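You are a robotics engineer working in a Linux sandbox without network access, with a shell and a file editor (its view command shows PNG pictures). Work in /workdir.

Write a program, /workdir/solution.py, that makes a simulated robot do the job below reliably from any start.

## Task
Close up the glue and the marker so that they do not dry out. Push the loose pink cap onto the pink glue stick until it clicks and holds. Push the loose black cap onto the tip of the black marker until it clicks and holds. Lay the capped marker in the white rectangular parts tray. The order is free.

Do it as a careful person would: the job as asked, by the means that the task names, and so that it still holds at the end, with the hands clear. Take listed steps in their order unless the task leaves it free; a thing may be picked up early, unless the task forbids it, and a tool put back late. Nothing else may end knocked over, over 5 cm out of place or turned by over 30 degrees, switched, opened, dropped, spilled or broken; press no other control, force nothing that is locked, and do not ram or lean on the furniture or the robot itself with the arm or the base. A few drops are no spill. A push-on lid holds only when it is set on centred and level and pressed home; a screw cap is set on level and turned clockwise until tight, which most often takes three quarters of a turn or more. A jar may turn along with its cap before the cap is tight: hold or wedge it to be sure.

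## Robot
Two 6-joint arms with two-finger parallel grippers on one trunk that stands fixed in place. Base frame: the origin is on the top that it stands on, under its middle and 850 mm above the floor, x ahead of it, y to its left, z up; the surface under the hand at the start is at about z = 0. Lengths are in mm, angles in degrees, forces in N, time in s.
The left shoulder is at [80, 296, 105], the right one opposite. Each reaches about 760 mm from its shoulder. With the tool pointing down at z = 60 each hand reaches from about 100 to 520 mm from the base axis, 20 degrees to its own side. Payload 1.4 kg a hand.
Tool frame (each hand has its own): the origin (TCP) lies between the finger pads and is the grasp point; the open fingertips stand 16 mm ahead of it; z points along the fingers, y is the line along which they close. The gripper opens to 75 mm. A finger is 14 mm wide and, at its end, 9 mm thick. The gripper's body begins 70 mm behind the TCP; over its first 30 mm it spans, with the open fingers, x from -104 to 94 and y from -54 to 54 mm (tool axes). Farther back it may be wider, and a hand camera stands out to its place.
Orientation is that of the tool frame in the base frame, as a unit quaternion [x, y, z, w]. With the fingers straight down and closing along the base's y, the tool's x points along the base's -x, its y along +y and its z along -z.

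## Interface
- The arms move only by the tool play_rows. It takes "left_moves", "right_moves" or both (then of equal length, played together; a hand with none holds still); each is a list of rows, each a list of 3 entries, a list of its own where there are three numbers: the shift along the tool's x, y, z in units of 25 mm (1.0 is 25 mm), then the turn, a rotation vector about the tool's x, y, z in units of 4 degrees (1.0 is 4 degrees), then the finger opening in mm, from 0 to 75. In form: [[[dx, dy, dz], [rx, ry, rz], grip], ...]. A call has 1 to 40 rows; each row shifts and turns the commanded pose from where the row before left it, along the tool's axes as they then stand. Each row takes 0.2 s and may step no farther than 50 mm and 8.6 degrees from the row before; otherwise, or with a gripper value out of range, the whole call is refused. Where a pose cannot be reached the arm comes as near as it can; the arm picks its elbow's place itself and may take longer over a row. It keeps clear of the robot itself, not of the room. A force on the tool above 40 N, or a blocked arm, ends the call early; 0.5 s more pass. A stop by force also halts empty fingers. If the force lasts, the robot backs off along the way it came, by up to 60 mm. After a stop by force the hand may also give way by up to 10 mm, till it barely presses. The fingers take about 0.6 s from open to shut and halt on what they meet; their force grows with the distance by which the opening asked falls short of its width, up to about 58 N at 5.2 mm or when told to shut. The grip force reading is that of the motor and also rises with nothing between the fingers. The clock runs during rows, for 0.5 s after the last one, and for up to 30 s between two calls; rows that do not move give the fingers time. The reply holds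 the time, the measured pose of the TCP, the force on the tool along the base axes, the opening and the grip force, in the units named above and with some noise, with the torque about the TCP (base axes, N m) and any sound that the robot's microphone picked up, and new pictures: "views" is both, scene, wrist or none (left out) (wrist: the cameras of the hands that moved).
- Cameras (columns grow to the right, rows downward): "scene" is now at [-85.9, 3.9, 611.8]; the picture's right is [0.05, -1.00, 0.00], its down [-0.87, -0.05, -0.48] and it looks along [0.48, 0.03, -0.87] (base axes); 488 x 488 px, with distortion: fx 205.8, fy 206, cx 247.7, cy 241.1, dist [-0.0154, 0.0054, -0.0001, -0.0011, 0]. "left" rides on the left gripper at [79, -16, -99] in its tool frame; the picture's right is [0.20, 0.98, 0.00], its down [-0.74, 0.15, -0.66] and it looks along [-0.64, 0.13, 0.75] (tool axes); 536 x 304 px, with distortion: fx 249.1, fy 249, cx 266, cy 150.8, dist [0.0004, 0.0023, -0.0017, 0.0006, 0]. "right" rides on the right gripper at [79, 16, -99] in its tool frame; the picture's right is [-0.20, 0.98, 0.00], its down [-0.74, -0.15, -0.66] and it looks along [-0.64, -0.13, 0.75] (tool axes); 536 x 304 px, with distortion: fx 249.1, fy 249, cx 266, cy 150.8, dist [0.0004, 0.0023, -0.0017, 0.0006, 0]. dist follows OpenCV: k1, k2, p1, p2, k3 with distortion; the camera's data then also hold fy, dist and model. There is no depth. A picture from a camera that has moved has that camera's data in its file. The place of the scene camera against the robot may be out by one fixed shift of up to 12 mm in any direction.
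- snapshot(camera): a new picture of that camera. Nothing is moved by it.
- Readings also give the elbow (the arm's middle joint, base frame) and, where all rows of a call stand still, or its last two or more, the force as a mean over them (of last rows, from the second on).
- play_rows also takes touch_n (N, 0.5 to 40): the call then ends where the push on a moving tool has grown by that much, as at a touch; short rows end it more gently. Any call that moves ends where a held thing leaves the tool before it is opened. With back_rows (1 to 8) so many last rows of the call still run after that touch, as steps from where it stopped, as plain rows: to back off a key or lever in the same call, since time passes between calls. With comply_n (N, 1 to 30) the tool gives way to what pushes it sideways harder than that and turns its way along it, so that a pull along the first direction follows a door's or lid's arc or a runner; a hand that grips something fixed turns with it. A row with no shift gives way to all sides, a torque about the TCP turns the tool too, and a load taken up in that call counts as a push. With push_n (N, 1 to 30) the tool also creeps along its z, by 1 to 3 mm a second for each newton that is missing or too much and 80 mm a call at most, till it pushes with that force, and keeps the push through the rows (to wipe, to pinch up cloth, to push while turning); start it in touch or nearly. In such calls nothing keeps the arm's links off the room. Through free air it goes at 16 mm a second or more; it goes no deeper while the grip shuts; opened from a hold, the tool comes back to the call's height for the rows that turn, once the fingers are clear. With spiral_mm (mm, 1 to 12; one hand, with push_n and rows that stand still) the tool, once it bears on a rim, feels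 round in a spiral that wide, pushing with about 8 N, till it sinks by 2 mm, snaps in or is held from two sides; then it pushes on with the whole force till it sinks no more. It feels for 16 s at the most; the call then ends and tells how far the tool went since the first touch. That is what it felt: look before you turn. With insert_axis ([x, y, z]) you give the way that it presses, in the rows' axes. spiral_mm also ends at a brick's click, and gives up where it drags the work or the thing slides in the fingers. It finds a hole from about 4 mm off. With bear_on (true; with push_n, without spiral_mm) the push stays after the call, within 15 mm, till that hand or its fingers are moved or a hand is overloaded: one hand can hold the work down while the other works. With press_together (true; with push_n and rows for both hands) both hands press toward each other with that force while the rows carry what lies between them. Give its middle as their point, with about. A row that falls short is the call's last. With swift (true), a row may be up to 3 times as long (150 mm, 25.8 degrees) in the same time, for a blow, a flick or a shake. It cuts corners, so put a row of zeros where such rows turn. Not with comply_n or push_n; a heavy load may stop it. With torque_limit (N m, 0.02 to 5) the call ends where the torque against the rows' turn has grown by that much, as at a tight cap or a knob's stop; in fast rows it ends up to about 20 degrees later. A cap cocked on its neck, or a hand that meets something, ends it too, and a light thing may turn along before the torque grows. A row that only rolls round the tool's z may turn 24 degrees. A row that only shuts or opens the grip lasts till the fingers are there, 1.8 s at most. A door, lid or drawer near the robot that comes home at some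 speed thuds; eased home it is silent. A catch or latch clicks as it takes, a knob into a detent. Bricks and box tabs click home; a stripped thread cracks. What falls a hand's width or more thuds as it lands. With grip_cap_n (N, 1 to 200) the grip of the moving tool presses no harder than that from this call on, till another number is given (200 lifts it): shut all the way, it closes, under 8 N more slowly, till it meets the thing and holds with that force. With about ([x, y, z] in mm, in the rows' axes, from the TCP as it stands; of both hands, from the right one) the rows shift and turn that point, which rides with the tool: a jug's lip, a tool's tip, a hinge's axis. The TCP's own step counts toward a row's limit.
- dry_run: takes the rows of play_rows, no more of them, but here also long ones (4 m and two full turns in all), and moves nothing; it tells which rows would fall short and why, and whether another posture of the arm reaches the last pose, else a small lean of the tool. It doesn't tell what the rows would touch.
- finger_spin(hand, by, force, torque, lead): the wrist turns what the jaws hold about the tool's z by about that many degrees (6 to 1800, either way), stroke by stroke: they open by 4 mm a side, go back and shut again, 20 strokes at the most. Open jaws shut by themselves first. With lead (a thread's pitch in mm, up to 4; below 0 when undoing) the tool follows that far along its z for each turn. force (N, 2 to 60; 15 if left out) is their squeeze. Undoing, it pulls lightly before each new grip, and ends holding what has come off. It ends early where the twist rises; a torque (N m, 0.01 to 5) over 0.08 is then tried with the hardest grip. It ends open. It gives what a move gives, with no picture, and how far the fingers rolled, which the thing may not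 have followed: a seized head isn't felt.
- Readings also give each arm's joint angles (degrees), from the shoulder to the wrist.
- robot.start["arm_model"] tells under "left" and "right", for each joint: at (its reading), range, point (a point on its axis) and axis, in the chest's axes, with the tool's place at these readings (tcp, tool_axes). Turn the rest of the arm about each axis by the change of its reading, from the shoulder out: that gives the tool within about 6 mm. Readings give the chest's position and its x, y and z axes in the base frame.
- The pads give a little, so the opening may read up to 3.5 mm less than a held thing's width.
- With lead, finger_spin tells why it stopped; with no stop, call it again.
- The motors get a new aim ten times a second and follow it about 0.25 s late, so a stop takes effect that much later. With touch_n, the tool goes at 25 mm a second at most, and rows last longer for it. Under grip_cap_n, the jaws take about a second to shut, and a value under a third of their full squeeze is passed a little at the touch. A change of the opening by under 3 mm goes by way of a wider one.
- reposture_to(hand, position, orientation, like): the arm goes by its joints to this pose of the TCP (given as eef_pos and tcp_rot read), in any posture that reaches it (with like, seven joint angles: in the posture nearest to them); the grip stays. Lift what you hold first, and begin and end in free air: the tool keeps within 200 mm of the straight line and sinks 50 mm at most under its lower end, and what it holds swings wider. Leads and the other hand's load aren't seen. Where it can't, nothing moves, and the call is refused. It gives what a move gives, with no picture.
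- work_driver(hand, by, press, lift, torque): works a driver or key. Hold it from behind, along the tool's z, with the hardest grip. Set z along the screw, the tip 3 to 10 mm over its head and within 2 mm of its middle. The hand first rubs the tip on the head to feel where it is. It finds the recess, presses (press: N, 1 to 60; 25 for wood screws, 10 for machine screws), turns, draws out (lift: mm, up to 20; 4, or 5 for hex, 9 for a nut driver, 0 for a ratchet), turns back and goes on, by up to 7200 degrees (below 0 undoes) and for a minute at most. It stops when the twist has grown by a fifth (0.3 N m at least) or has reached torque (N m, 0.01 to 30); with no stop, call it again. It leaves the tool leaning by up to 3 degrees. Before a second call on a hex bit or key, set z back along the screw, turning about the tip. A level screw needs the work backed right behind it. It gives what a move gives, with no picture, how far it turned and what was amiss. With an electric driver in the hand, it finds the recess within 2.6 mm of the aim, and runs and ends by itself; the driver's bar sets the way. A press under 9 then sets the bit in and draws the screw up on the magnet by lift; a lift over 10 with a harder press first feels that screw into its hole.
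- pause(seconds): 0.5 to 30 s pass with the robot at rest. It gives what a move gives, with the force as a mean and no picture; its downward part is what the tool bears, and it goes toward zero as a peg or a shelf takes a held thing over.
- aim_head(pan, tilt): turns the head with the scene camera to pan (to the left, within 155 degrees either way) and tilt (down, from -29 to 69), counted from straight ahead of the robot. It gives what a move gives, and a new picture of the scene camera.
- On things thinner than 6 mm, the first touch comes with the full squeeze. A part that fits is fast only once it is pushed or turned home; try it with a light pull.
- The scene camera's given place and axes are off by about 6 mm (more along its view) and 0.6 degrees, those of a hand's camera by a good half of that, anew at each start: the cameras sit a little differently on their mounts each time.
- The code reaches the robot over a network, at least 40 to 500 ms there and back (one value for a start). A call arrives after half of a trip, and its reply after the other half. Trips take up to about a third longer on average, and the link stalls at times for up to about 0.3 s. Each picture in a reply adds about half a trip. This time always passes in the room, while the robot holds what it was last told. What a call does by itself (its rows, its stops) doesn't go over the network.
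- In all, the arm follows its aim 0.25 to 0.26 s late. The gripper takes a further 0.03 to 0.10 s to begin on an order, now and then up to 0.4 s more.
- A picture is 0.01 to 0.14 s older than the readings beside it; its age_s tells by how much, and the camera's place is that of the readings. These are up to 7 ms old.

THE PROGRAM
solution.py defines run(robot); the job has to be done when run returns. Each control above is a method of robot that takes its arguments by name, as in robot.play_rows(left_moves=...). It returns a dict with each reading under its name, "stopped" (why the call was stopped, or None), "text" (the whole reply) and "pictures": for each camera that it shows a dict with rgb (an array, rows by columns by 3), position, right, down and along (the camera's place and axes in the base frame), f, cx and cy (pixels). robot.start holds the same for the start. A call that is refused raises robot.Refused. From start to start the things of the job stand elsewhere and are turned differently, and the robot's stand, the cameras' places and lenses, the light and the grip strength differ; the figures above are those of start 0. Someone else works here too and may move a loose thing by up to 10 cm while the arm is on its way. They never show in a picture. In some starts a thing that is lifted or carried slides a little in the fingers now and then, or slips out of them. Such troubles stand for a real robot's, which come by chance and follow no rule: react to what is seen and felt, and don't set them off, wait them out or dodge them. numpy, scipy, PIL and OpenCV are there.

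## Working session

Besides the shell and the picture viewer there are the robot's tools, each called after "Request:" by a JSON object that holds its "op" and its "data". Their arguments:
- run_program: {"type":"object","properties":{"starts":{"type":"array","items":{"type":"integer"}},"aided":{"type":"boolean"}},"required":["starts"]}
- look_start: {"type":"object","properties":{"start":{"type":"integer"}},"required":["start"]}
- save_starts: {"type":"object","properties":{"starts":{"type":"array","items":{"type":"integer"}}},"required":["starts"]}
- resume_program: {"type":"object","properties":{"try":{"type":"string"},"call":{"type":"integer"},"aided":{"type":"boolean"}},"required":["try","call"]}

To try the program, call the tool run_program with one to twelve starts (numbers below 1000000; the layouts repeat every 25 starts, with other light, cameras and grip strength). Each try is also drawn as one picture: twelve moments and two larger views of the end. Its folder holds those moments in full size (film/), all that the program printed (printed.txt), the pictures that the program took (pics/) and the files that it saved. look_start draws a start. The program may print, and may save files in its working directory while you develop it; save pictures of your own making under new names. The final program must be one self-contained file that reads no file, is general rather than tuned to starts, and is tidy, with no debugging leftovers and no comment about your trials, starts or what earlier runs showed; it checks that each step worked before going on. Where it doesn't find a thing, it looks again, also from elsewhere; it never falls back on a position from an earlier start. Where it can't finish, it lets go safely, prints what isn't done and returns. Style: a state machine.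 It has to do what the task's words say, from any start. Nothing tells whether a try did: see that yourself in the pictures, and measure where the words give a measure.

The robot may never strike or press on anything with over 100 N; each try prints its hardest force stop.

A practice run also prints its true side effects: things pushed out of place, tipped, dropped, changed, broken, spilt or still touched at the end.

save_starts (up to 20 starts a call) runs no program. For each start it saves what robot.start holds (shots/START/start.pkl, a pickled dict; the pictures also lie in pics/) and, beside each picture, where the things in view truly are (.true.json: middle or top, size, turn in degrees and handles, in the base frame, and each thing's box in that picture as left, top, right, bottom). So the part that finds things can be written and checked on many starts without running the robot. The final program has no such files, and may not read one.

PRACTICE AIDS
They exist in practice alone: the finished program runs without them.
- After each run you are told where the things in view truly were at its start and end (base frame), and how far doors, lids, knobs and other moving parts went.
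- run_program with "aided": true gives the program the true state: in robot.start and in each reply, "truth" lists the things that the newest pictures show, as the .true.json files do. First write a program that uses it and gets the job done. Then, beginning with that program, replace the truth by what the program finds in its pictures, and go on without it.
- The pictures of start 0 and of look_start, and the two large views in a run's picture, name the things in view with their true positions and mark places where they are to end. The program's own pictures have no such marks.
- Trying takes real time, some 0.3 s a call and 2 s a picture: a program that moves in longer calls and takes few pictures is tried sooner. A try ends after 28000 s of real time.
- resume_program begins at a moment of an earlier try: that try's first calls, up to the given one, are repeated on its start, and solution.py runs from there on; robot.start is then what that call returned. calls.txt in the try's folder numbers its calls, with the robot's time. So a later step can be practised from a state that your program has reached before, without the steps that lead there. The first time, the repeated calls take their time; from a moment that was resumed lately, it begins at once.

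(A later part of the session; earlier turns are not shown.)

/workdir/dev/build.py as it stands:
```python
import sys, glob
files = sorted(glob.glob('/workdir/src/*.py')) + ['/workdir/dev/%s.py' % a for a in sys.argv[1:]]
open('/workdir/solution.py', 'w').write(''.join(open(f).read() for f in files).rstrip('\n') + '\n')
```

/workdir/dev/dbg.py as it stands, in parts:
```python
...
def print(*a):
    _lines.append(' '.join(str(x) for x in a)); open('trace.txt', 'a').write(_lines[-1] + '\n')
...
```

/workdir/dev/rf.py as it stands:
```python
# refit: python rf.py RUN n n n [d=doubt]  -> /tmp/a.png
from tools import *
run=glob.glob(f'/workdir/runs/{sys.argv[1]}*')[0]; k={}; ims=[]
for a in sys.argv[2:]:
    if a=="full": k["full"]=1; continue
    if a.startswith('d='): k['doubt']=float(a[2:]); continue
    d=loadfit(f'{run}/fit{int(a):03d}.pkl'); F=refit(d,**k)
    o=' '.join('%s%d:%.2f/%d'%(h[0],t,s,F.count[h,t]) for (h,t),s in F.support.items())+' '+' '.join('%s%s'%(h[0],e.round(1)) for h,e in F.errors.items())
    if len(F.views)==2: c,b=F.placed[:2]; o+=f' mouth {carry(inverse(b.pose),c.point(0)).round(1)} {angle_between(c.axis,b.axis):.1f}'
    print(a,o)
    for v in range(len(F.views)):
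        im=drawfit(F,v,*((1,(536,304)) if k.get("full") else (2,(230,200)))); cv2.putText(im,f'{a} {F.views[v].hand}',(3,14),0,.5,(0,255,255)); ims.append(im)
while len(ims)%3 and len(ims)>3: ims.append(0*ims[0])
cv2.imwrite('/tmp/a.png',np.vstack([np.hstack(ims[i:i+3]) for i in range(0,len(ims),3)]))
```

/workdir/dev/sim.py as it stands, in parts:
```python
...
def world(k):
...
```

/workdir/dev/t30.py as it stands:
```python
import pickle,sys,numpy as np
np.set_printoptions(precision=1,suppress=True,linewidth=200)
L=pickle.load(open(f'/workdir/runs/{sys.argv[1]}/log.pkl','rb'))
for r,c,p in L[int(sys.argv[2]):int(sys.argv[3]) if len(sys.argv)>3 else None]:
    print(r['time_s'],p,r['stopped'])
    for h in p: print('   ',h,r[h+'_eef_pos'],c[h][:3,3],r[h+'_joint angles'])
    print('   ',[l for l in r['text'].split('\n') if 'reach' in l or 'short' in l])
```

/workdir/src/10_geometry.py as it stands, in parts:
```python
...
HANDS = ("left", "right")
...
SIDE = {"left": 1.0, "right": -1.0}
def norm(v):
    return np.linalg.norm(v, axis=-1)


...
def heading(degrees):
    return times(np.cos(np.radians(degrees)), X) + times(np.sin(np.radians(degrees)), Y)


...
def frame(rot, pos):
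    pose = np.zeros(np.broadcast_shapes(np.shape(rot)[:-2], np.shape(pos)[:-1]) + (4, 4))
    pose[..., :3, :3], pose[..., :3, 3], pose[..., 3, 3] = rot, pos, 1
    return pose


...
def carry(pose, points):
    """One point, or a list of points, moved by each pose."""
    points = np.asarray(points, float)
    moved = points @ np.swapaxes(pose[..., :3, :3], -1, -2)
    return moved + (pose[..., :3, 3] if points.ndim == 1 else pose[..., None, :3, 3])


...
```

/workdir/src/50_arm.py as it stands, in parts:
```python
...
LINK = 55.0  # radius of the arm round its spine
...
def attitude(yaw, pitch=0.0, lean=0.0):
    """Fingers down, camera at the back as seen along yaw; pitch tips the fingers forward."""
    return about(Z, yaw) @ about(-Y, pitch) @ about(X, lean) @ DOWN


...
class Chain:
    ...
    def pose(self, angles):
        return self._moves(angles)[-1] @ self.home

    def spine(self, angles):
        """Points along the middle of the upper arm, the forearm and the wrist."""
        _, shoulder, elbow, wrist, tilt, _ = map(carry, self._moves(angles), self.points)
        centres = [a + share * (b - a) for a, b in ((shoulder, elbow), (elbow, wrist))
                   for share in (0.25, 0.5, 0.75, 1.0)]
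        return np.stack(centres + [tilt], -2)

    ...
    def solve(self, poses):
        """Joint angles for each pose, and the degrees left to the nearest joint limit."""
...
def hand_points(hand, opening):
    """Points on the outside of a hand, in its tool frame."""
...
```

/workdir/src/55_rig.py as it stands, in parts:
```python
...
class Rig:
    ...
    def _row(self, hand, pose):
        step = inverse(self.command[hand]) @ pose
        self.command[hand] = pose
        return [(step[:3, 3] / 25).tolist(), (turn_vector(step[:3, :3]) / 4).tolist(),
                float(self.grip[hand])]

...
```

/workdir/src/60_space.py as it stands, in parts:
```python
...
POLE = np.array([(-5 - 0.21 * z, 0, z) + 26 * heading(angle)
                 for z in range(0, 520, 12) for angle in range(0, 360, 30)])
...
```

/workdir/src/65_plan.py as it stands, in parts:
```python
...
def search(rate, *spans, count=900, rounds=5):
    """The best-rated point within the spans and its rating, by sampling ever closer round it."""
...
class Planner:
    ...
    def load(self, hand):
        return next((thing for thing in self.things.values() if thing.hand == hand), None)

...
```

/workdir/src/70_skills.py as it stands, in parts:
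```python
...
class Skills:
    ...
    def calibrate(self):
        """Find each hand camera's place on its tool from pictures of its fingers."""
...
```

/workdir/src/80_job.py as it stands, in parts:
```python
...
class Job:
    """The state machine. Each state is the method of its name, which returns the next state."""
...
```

```bash
cd /workdir/dev; python rf.py 020_start15 23 24 25 26 27 32; for s in 15 6 11; do python t30.py 020_start$s 0 | grep -B3 "reach\|left the" | cut -c1-250; done
```

```text
23 l0:0.98/59 l[ 4.3  1.7  2.  -0.6 -0.8 -0.4]
24 l0:0.58/35 l[ 5.6  0.1 -1.5  0.   1.  -0.4]
25 l0:0.79/41 l[12.6  4.9 -5.9 -0.3 -1.  -0. ]
26 l0:0.71/39 l[12.2  5.5 -0.5 -1.   0.5  0. ]
27 l0:0.79/38 l[10.3  5.1  0.7 -1.   0.6 -0. ]
32 l0:0.32/19 l[ -8.4 -14.    7.6  -2.8  -0.5  -1.4]
    []
138.2 ['right'] None
    right [84.4, -80.4, 17.6] [ 84.4 -80.4  17.6] [85.0, -7.1, 0.0, 135.2, 45.4, 79.2, -56.6]
    ["right hand out of reach, approached as far as the arm can: row 1 (row 1: the arm would meet the robot's body; short by 3.0 mm and 1.0 degrees)"]
    []
45.2 ['left'] None
    left [231.6, -96.1, 114.0] [231.6 -96.1 114. ] [68.0, 44.9, 0.0, 43.7, 87.5, 102.9, 37.7]
    ['left hand out of reach, approached as far as the arm can: row 19 (row 19: joint 4 at its end (1 is at the shoulder); short by 6.0 mm and 2.0 degrees)']
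    []
42.5 ['left'] None
    left [236.6, -109.2, 136.8] [ 236.6 -109.2  136.8] [67.1, 44.6, 0.0, 38.5, 87.6, 100.1, 36.5]
    ['left hand out of reach, approached as far as the arm can: row 19 (row 19: joint 4 at its end (1 is at the shoulder); short by 6.0 mm and 2.0 degrees)']
```

View /tmp/a.png

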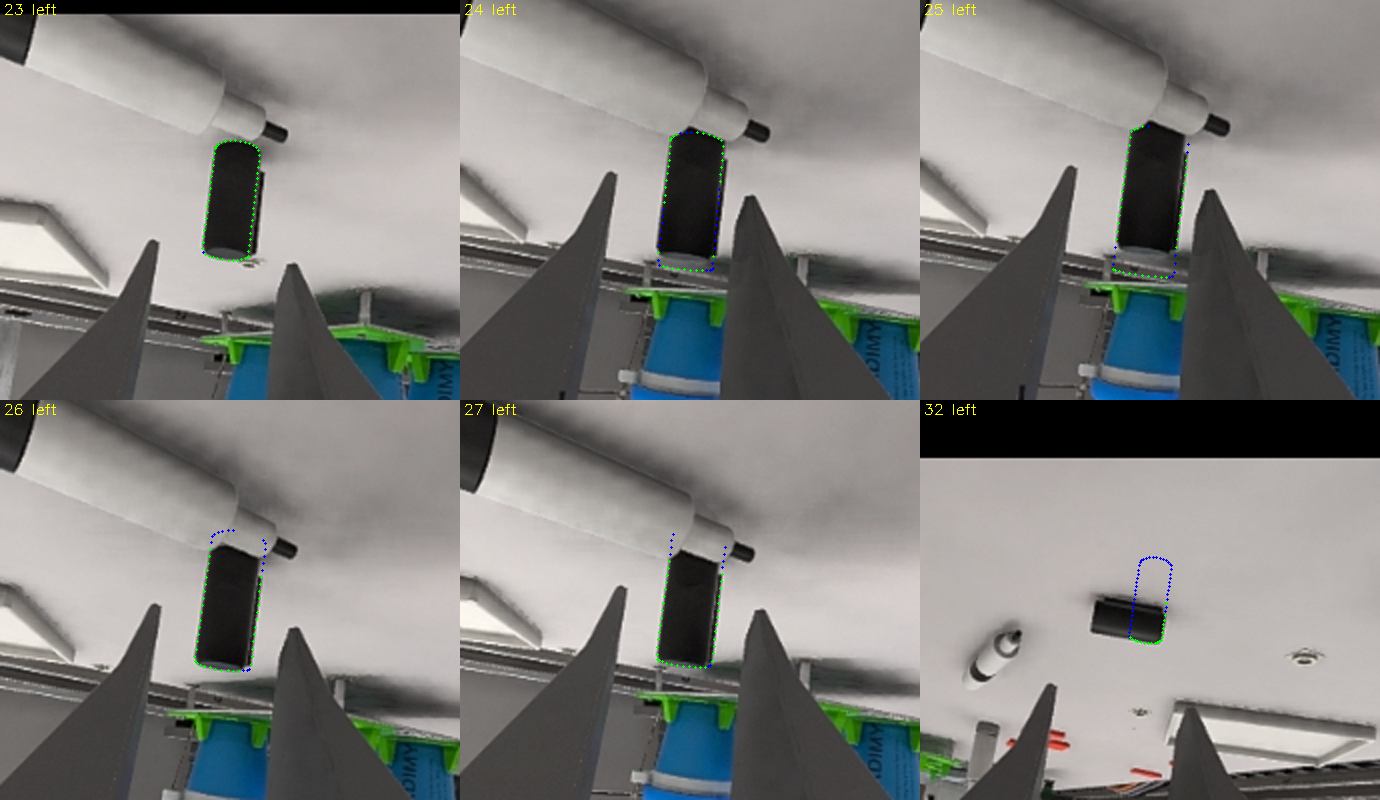

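```bash
cd /workdir/dev; cat > e9.py <<'E'

def run(robot):
    job = Job(robot); S = job.skills; rig = S.rig; P = job.planner
    rng = np.random.default_rng(1)
    S.calibrate(); out = []
    for hand in HANDS:
        ch = rig.chains[hand]; n = 0
        while n < 130:
            r, a = rng.uniform(50, 230), rng.uniform(-100, 30) * -SIDE[hand]
            G = frame(attitude(rng.uniform(-180, 180), rng.uniform(-25, 40)), (*(heading(a) * r)[:2], rng.choice([20, 20, 120, 220])))
            q, room = ch.solve(G)
            if room[0] < 8: continue
            q0 = ch.solve(rig.command[hand])[0][0]
            path = ch.pose(q0 + np.linspace(0, 1, 13)[1:, None] * (q[0] - q0))
            c = rig.command[hand]; rows = [rig._row(hand, p) for p in path]; rig.command[hand] = c
            try: rep = robot.dry_run(**{hand + '_moves': rows})
            except robot.Refused as e: print('refused', e); continue
            n += 1; out.append((hand, path, rep))
    pickle.dump(out, open('probe.pkl', 'wb'))
E
python build.py dbg e9
```

```text
(no output)
```

Request:
{"op": "run_program", "data": {"starts": [15], "aided": true}}

```text
start 15: the program ran to its end; ended at 32 s after 267 calls; force stops 0; side effects: none; picture: runs/021_start15/film.png
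truly, at the start (base frame, mm): glue stick middle [348.0, -103.0, 44.0], turned -15.0 degrees; marker middle [290.0, 129.0, 8.0], turned 0.0 degrees; piece tray top [517.0, 140.0, 4.0], turned 30.0 degrees; coffee spoon middle [445.0, 343.0, 93.0], turned -111.0 degrees; marker cap middle [320.0, 191.0, 18.0], turned -90.0 degrees; suction tool middle [525.0, -358.0, 60.0], turned -152.0 degrees; cup lid middle [457.0, 390.0, 120.0], turned -100.0 degrees; lid stopper middle [438.0, 398.0, 132.0], turned to 0.0 degrees (shut 0.0, open 80.0); stepped puzzle piece middle [411.0, -162.0, 3.0], turned -174.0 degrees; cup middle [452.0, 382.0, 76.0], turned -100.0 degrees; cup pallet middle [250.0, -355.0, 25.0], turned -90.0 degrees; puzzle tray middle [517.0, 140.0, 6.0], turned 30.0 degrees; lid stopper middle [555.0, 379.0, 132.0], turned to 0.0 degrees (shut 0.0, open 80.0); puzzle tile middle [435.0, -109.0, 3.0], turned -84.0 degrees; glue cap middle [270.0, -140.0, 19.0], turned -90.0 degrees; coffee spoon middle [596.0, 352.0, 93.0], turned -67.0 degrees
truly, at the end (base frame, mm): glue stick middle [348.0, -103.0, 44.0], turned -15.0 degrees; marker middle [290.0, 129.0, 8.0], turned 0.0 degrees; piece tray top [517.0, 140.0, 4.0], turned 30.0 degrees; cup pallet middle [250.0, -355.0, 25.0], turned -90.0 degrees; lid stopper middle [438.0, 398.0, 132.0], turned to 0.0 degrees (shut 0.0, open 80.0); coffee spoon middle [445.0, 343.0, 93.0], turned -111.0 degrees; marker cap middle [320.0, 191.0, 18.0], turned -90.0 degrees; cup lid middle [457.0, 390.0, 120.0], turned -100.0 degrees; glue cap middle [270.0, -140.0, 19.0], turned -90.0 degrees; cup middle [452.0, 382.0, 76.0], turned -100.0 degrees; cup lid middle [451.0, 494.0, 120.0], turned 141.0 degrees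; lid stopper middle [460.0, 513.0, 132.0], turned to 0.0 degrees (shut 0.0, open 80.0); stepped puzzle piece middle [411.0, -162.0, 3.0], turned -174.0 degrees; suction tool middle [525.0, -358.0, 60.0], turned -152.0 degrees; lid stopper middle [555.0, 379.0, 132.0], turned to 0.0 degrees (shut 0.0, open 80.0); cup pallet middle [510.0, 444.0, 26.0], turned -90.0 degrees
truly, parts that move: lid stopper turns from 0 (shut) to 80 (open) degrees: 0 at the start, 0 to 0 on the way, 0 at the end; lid stopper turns from 0 (shut) to 80 (open) degrees: 0 at the start, 0 to 0 on the way, 0 at the end; lid stopper turns from 0 (shut) to 80 (open) degrees: 0 at the start, 0 to 0 on the way, 0 at the end
```

```bash
cd /workdir/dev; python - <<'E'
import pickle,glob
o=pickle.load(open(glob.glob('/workdir/runs/021*/probe.pkl')[0],'rb'))
print(o[0][2].keys())
for h,p,r in o[:8]: print(h,p[-1][:3,3].round(),r['text'][:420])
E
```

```text
dict_keys(['stopped', 'text', 'every row is in reach', 'truth', 'pictures'])
left [130. -57.  20.] every row is in reach
left [125. -17.  20.] every row is in reach
left [55.  2. 20.] left hand would fall short: row 12 (row 12: the arm would meet the robot's body; short by 19.0 mm and 1.0 degrees; no clear posture reaches the last pose from here; it does with the tool turned by [-4.0, 15.0, 0.0] degrees about the base axes)
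left [19. 98. 20.] left hand would fall short: row 11, 12 (row 11: the arm would meet the robot's body; short by 25.0 mm and 10.0 degrees; no clear posture reaches the last pose from here)
left [49. 30. 20.] left hand would fall short: row 12 (row 12: the arm would meet the robot's body; short by 26.0 mm and 4.0 degrees; no clear posture reaches the last pose from here)
left [187.  79. 120.] every row is in reach
left [173.  -7. 220.] every row is in reach
left [149. 149.  20.] every row is in reach
```

```bash
cd /workdir/dev; cat > t38.py <<'E'
from sim import *
import re
rig,things,P,S,T=world(15)
o=pickle.load(open(glob.glob('/workdir/runs/021*/probe.pkl')[0],'rb'))
D=[]
for h,path,r in o:
    m=re.search(r'fall short: row (\d+).*?\(row \d+: (.*?);',r['text']); first=int(m[1])-1 if m else 12
    if m and 'body' not in m[2]: print(m[2]); continue
    ch=rig.chains[h]; q=ch.solve(path)[0]; pts=carry(path,hand_points(h,75)); sp=ch.spine(q)
    for i in range(max(0,first-3),min(first+1,12)): D.append((i==first,pts[i],sp[i],h))
y=np.array([d[0] for d in D]); print(len(y),y.sum())
tree=cKDTree(POLE)
g=np.array([min(tree.query(d[1])[0].min(),tree.query(d[2][3:])[0].min()-LINK) for d in D])
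print('pole gap of bad',np.sort(g[y]).round()); print('good',np.sort(g[~y])[:30].round())
best=[]
for x0 in (-30,-15,0,15):
  for hx in (0,20,40):
   for hy in (0,30,60,90):
    for top in (60,105,150,250,600):
      def dist(p): b=np.abs(p-(x0,0,0))-(hx,hy,top); return norm(b.clip(0))
      g=np.array([min(dist(d[1]).min(),dist(d[2][3:]).min()-LINK) for d in D])
      ts=np.arange(0,130,2.); e=[((g<t)!=y).sum() for t in ts]; best.append((min(e),x0,hx,hy,top,ts[np.argmin(e)]))
print(sorted(best)[:8])
E
python t38.py
```

```text
899 119
pole gap of bad [-46. -42. -41. -39. -30. -26. -20.  -7.  -5.  -4.  -3.  -1.   1.   2.   2.   2.   3.   3.   3.   3.   3.   3.   3.   4.   4.   4.   4.   4.   4.   4.   5.   5.   6.
   6.   6.   6.   6.   6.   7.   7.   7.   7.   8.   8.   9.  10.  10.  11.  11.  11.  12.  12.  12.  13.  13.  13.  15.  16.  16.  16.  18.  19.  20.  20.  21.  23.
  23.  25.  25.  25.  25.  26.  27.  27.  27.  29.  29.  30.  30.  30.  31.  31.  32.  32.  34.  35.  36.  37.  38.  49.  56.  60.  63.  84.  91. 100. 105. 106. 111.
 116. 117. 120. 121. 122. 127. 133. 135. 142. 144. 158. 168. 174. 183. 186. 194. 200. 207. 209. 245.]
good [ 3.  4.  5.  5.  6.  7.  7.  8.  9.  9. 10. 10. 11. 13. 14. 14. 14. 14. 15. 15. 17. 17. 20. 21. 21. 21. 22. 23. 23. 23.]
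[(np.int64(67), -30, 0, 0, 60, np.float64(74.0)), (np.int64(67), -15, 0, 0, 60, np.float64(66.0)), (np.int64(71), -30, 20, 0, 60, np.float64(62.0)), (np.int64(71), -30, 20, 0, 105, np.float64(42.0)), (np.int64(71), -30, 40, 30, 60, np.float64(36.0)), (np.int64(71), -15, 20, 0, 60, np.float64(50.0)), (np.int64(71), -15, 40, 30, 60, np.float64(22.0)), (np.int64(72), -30, 40, 30, 105, np.float64(18.0))]
```

```bash
cd /workdir; ls; ls dev src runs; wc -l src/*.py; cat src/00_head.py src/10_geometry.py src/20_shapes.py
```

```text
bak
dev
pics
runs
shots
solution.py
src
start0
dev:
a2.py
base.py
bench.pkl
bench.py
build.py
cam.py
dbg.py
dims.py
e1.py
e2.py
e3.py
e4.py
e5.py
e6.py
e7.py
e8.py
e9.py
e_tmp.py
ed.py
fb.py
fing.py
fing2.py
kin.py
mont.py
rf.py
sim.py
t1.py
t10.py
t11.py
t12.py
t13.py
t14.py
t15.py
t2.py
t20.py
t21.py
t22.py
t23.py
t24.py
t25.py
t26.py
t27.py
t3.py
t30.py
t31.py
t32.py
t33.py
t34.py
t35.py
t36.py
t37.py
t38.py
t4.py
t5.py
t6.py
t7.py
t8.py
t9.py
tools.py
tr.py
zf.py

runs:
003_start0
004_start2
005_start4
006_start13
006_start18
006_start4
006_start5
006_start6
006_start7
007_start3
008_start1
008_start8
009_start3
010_start3
011_start20
012_start20
015_start20
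016_start0
016_start2
016_start20
016_start5
017_start0
017_start1
017_start2
017_start4
017_start6
017_start7
018_start0
018_start4
018_start6
018_start8
018_start9
019_start11
019_start15
019_start2
019_start6
020_start11
020_start15
020_start2
020_start6
021_start15

src:
00_head.py
10_geometry.py
20_shapes.py
30_vision.py
35_fit.py
40_find.py
50_arm.py
55_rig.py
60_space.py
65_plan.py
70_skills.py
80_job.py
   15 src/00_head.py
  109 src/10_geometry.py
  133 src/20_shapes.py
  214 src/30_vision.py
  201 src/35_fit.py
  125 src/40_find.py
  116 src/50_arm.py
   84 src/55_rig.py
  107 src/60_space.py
  253 src/65_plan.py
  363 src/70_skills.py
  150 src/80_job.py
 1870 total
"""Cap the glue stick and the marker, and lay the capped marker in the parts tray.

The head camera finds the things. The hand cameras then measure them against the fingers, by
fitting their outlines, and steer each grasp and each cap. Lengths are in mm, angles in degrees.
"""

import collections
import enum
import itertools

import cv2
import numpy as np
from scipy.spatial import cKDTree
from scipy.spatial.transform import Rotation

# ---------------------------------------------------------------- geometry
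# Poses are 4 x 4 matrices. Most helpers also take stacks of poses, vectors or angles.

X, Y, Z = np.eye(3)
HANDS = ("left", "right")
OTHER = {"left": "right", "right": "left"}
SIDE = {"left": 1.0, "right": -1.0}


def norm(v):
    return np.linalg.norm(v, axis=-1)


def unit(v):
    return v / (norm(v)[..., None] + 1e-12)


def dot(a, b):
    return (a * b).sum(-1)


def times(numbers, v):
    return np.asarray(numbers, float)[..., None] * v


def across(v, axis):
    """The part of v that is square to a unit axis."""
    return v - times(dot(v, axis), axis)


def turn(rotvec):
    """Rotation matrix of a rotation vector in degrees."""
    rotvec = np.radians(np.asarray(rotvec, float))
    if rotvec.ndim == 1:
        return cv2.Rodrigues(rotvec)[0]
    return Rotation.from_rotvec(rotvec).as_matrix()


def about(axis, degrees):
    return turn(times(degrees, axis))


def turn_vector(rot):
    return Rotation.from_matrix(rot).as_rotvec(degrees=True)


def angle_between(a, b):
    return np.degrees(np.arctan2(norm(np.cross(a, b)), dot(a, b)))


def turn_between(a, b):
    """The shortest rotation that takes direction a to direction b."""
    return about(unit(np.cross(a, b)), angle_between(a, b))


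def heading(degrees):
    return times(np.cos(np.radians(degrees)), X) + times(np.sin(np.radians(degrees)), Y)


def bearing(v):
    return np.degrees(np.arctan2(v[..., 1], v[..., 0]))


def frame(rot, pos):
    pose = np.zeros(np.broadcast_shapes(np.shape(rot)[:-2], np.shape(pos)[:-1]) + (4, 4))
    pose[..., :3, :3], pose[..., :3, 3], pose[..., 3, 3] = rot, pos, 1
    return pose


def offset(shift):
    return frame(np.eye(3), shift)


def axis_frame(axis, pos, toward=(0.1, 0.3, 0.9)):
    """A pose whose z is the given axis and whose x leans to the given side."""
    x = unit(across(np.asarray(toward, float), axis))
    return frame(np.stack([x, np.cross(axis, x), axis], -1), pos)


def inverse(pose):
    return np.linalg.inv(pose)


def carry(pose, points):
    """One point, or a list of points, moved by each pose."""
    points = np.asarray(points, float)
    moved = points @ np.swapaxes(pose[..., :3, :3], -1, -2)
    return moved + (pose[..., :3, 3] if points.ndim == 1 else pose[..., None, :3, 3])


def pinned(rot, point, place):
    """The pose with this rotation that brings one of its points to a place."""
    return frame(rot, place - rot @ np.asarray(point, float))


def shifted(pose, shift):
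    return offset(shift) @ pose


def swung(pose, rot, pivot):
    """The pose turned by rot about a point."""
    return pinned(rot, pivot, pivot) @ pose


def between(a, b, share):
    rot = turn(share * turn_vector(b[:3, :3] @ a[:3, :3].T))
    return frame(rot @ a[:3, :3], a[:3, 3] + share * (b[:3, 3] - a[:3, 3]))


# ---------------------------------------------------------------- the things

# How a surface looks: white or grey, dark, pink, or lighter than what lies beside it.
PLAIN, DARK, PINK, LIGHT = range(4)


class Shape:
    """A round solid: a stack of (start, end, radius, look) along its own z.

    A cap's z runs from its mouth to its closed end, a body's from its foot to its tip.
    """

    def __init__(self, name, *sections):
        self.name = name
        self.sections = sections
        self.length = max(s[1] for s in sections)
        self.radius = max(s[2] for s in sections)

    def outline(self, eye, spacing=2.0):
        """Points, tangents, outward directions and looks of the edges seen from eye."""
        reach, facing = np.hypot(*eye[:2]), np.arctan2(eye[1], eye[0])
        parts = []

        def add(angle, radius, height, out, look):
            angle, height = np.broadcast_arrays(angle, height)
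            radial = np.column_stack([np.cos(angle), np.sin(angle), 0 * angle])
            points = radial * radius + np.outer(height, Z)
            if out == 0:
                tangent, outward = np.tile(Z, (len(angle), 1)), radial
            else:
                tangent, outward = np.cross(Z, radial), np.tile(Z * out, (len(angle), 1))
            parts.append((points, tangent, outward, np.full(len(angle), look)))

        for i, (start, end, radius, look) in enumerate(self.sections):
            half = np.arccos(min(radius / reach, 1.0))
            if end - start > 2.5:
                heights = np.linspace(start + 1, end - 1, max(2, int((end - start) / spacing)))
                for sign in (1, -1):
                    add(facing + sign * half, radius, heights, 0, look)
            for height, out in ((start, -1), (end, 1)):
                beside = self.sections[i + out] if 0 <= i + out < len(self.sections) else None
                arc = np.linspace(-0.85, 0.85, int(4 + 2.6 * radius / spacing))
                if beside is None or beside[2] < radius - 0.6:
                    face_seen = (eye[2] - height) * out > 0
                    if face_seen:
                        add(facing + np.pi + arc * (np.pi - half), radius, height, out, look)
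                    if look == PLAIN or not face_seen:
                        add(facing + arc * half, radius, height, out, look)
                elif look != PLAIN and beside[3] != look:
                    add(facing + arc * half, radius, height, out, look)
        return [np.concatenate(column) for column in zip(*parts)]

    def hides(self, eye, points, grow=0.0):
        """Which of the points the solid hides from eye."""
        ray = eye - points
        a = (ray[:, :2] ** 2).sum(1) + 1e-9
        b = (ray[:, :2] * points[:, :2]).sum(1)
        rise = np.where(np.abs(ray[:, 2]) < 1e-6, 1e-6, ray[:, 2])
        hidden = np.zeros(len(points), bool)
        for start, end, radius, _ in self.sections:
            gap = b * b - a * ((points[:, :2] ** 2).sum(1) - (radius + grow) ** 2)
            root = np.sqrt(np.maximum(gap, 0))
            low, high = np.sort([(start - grow - points[:, 2]) / rise,
                                 (end + grow - points[:, 2]) / rise], axis=0)
            enter = np.maximum(np.maximum((-b - root) / a, low), 0)
            hidden |= (gap > 0) & (enter < np.minimum((-b + root) / a, high))
        return hidden

    def distance(self, points):
        """How far the points are from the solid."""
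        radial = np.hypot(points[..., 0], points[..., 1])
        gaps = []
        for start, end, radius, _ in self.sections:
            a, b = radial - radius, np.abs(points[..., 2] - (start + end) / 2) - (end - start) / 2
            gaps.append(np.hypot(a.clip(0), b.clip(0)) + np.maximum(a, b).clip(None, 0))
        return np.min(gaps, axis=0)

    def surface(self):
        """A coarse set of points on the solid."""
        return np.array([heading(angle) * radius + height * Z
                         for start, end, radius, _ in self.sections
                         for height in np.linspace(start, end, int((end - start) / 12) + 2)
                         for angle in range(0, 360, 60)])


class Tray:
    """A flat open box, with its x along its length and its origin under its middle."""

    name, length = "tray", 12.0
    OUTER, INNER, FLOOR = np.array([75.0, 55.0]), np.array([71.0, 51.0]), 4.0

    def outline(self, eye):
        """The edges of the rim's top, and of the floor where a wall shows its inner face."""
        parts = []
        for way, sign in itertools.product((0, 1), (1, -1)):
            side, along, half = sign * np.eye(3)[way], np.eye(3)[1 - way], self.INNER[way]
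            edges = [(half, self.length, -1), (self.OUTER[way], self.length, 1)]
            if eye @ side < half - 20:
                edges.append((half, self.FLOOR, 1))
            steps = np.arange(10 - self.INNER[1 - way], self.INNER[1 - way] - 9, 5)
            parts += [(side * reach + along * step + height * Z, along, side * out, LIGHT)
                      for reach, height, out in edges for step in steps]
        return [np.array(column) for column in zip(*parts)]

    def hides(self, _eye, points, _grow=0.0):
        return np.zeros(len(points), bool)

    def distance(self, points):
        beyond = np.abs(points) - (*self.OUTER, self.length)
        return norm(beyond.clip(0)) + beyond.max(-1).clip(None, 0)

    def surface(self):
        return self.outline(Z)[0]

    @classmethod
    def spare(cls, thing):
        """The least gap between the walls and a thing that lies in the tray's frame."""
        along = np.abs(thing.axis[..., :2])
        extent = thing.shape.length / 2 * along + thing.shape.radius * along[..., ::-1]
        return (cls.INNER - np.abs(thing.middle[..., :2]) - extent).min(-1)


GLUE = Shape("glue stick", (0, 13.4, 12.7, DARK), (13.4, 64.8, 12.5, PLAIN), (64.8, 87.6, 8.9, PLAIN))
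GLUE_CAP = Shape("pink cap", (0, 37, 12.35, PINK))
CLOSED_GLUE = Shape("capped glue stick", GLUE.sections[0], (13.4, 66.5, 12.5, PLAIN),
                    (66.5, 103.5, 12.35, PINK))
MARKER = Shape("marker", (0, 30.2, 7.7, PLAIN), (30.2, 50.1, 7.8, DARK), (50.1, 93, 7.7, PLAIN),
               (93, 108.2, 4.1, PLAIN), (108.2, 116.8, 1.8, DARK))
MARKER_CAP = Shape("black cap", (0, 35, 7.6, DARK))
CLOSED_MARKER = Shape("capped marker", *MARKER.sections[:3], (93, 128, 7.6, DARK))
TRAY = Tray()
```

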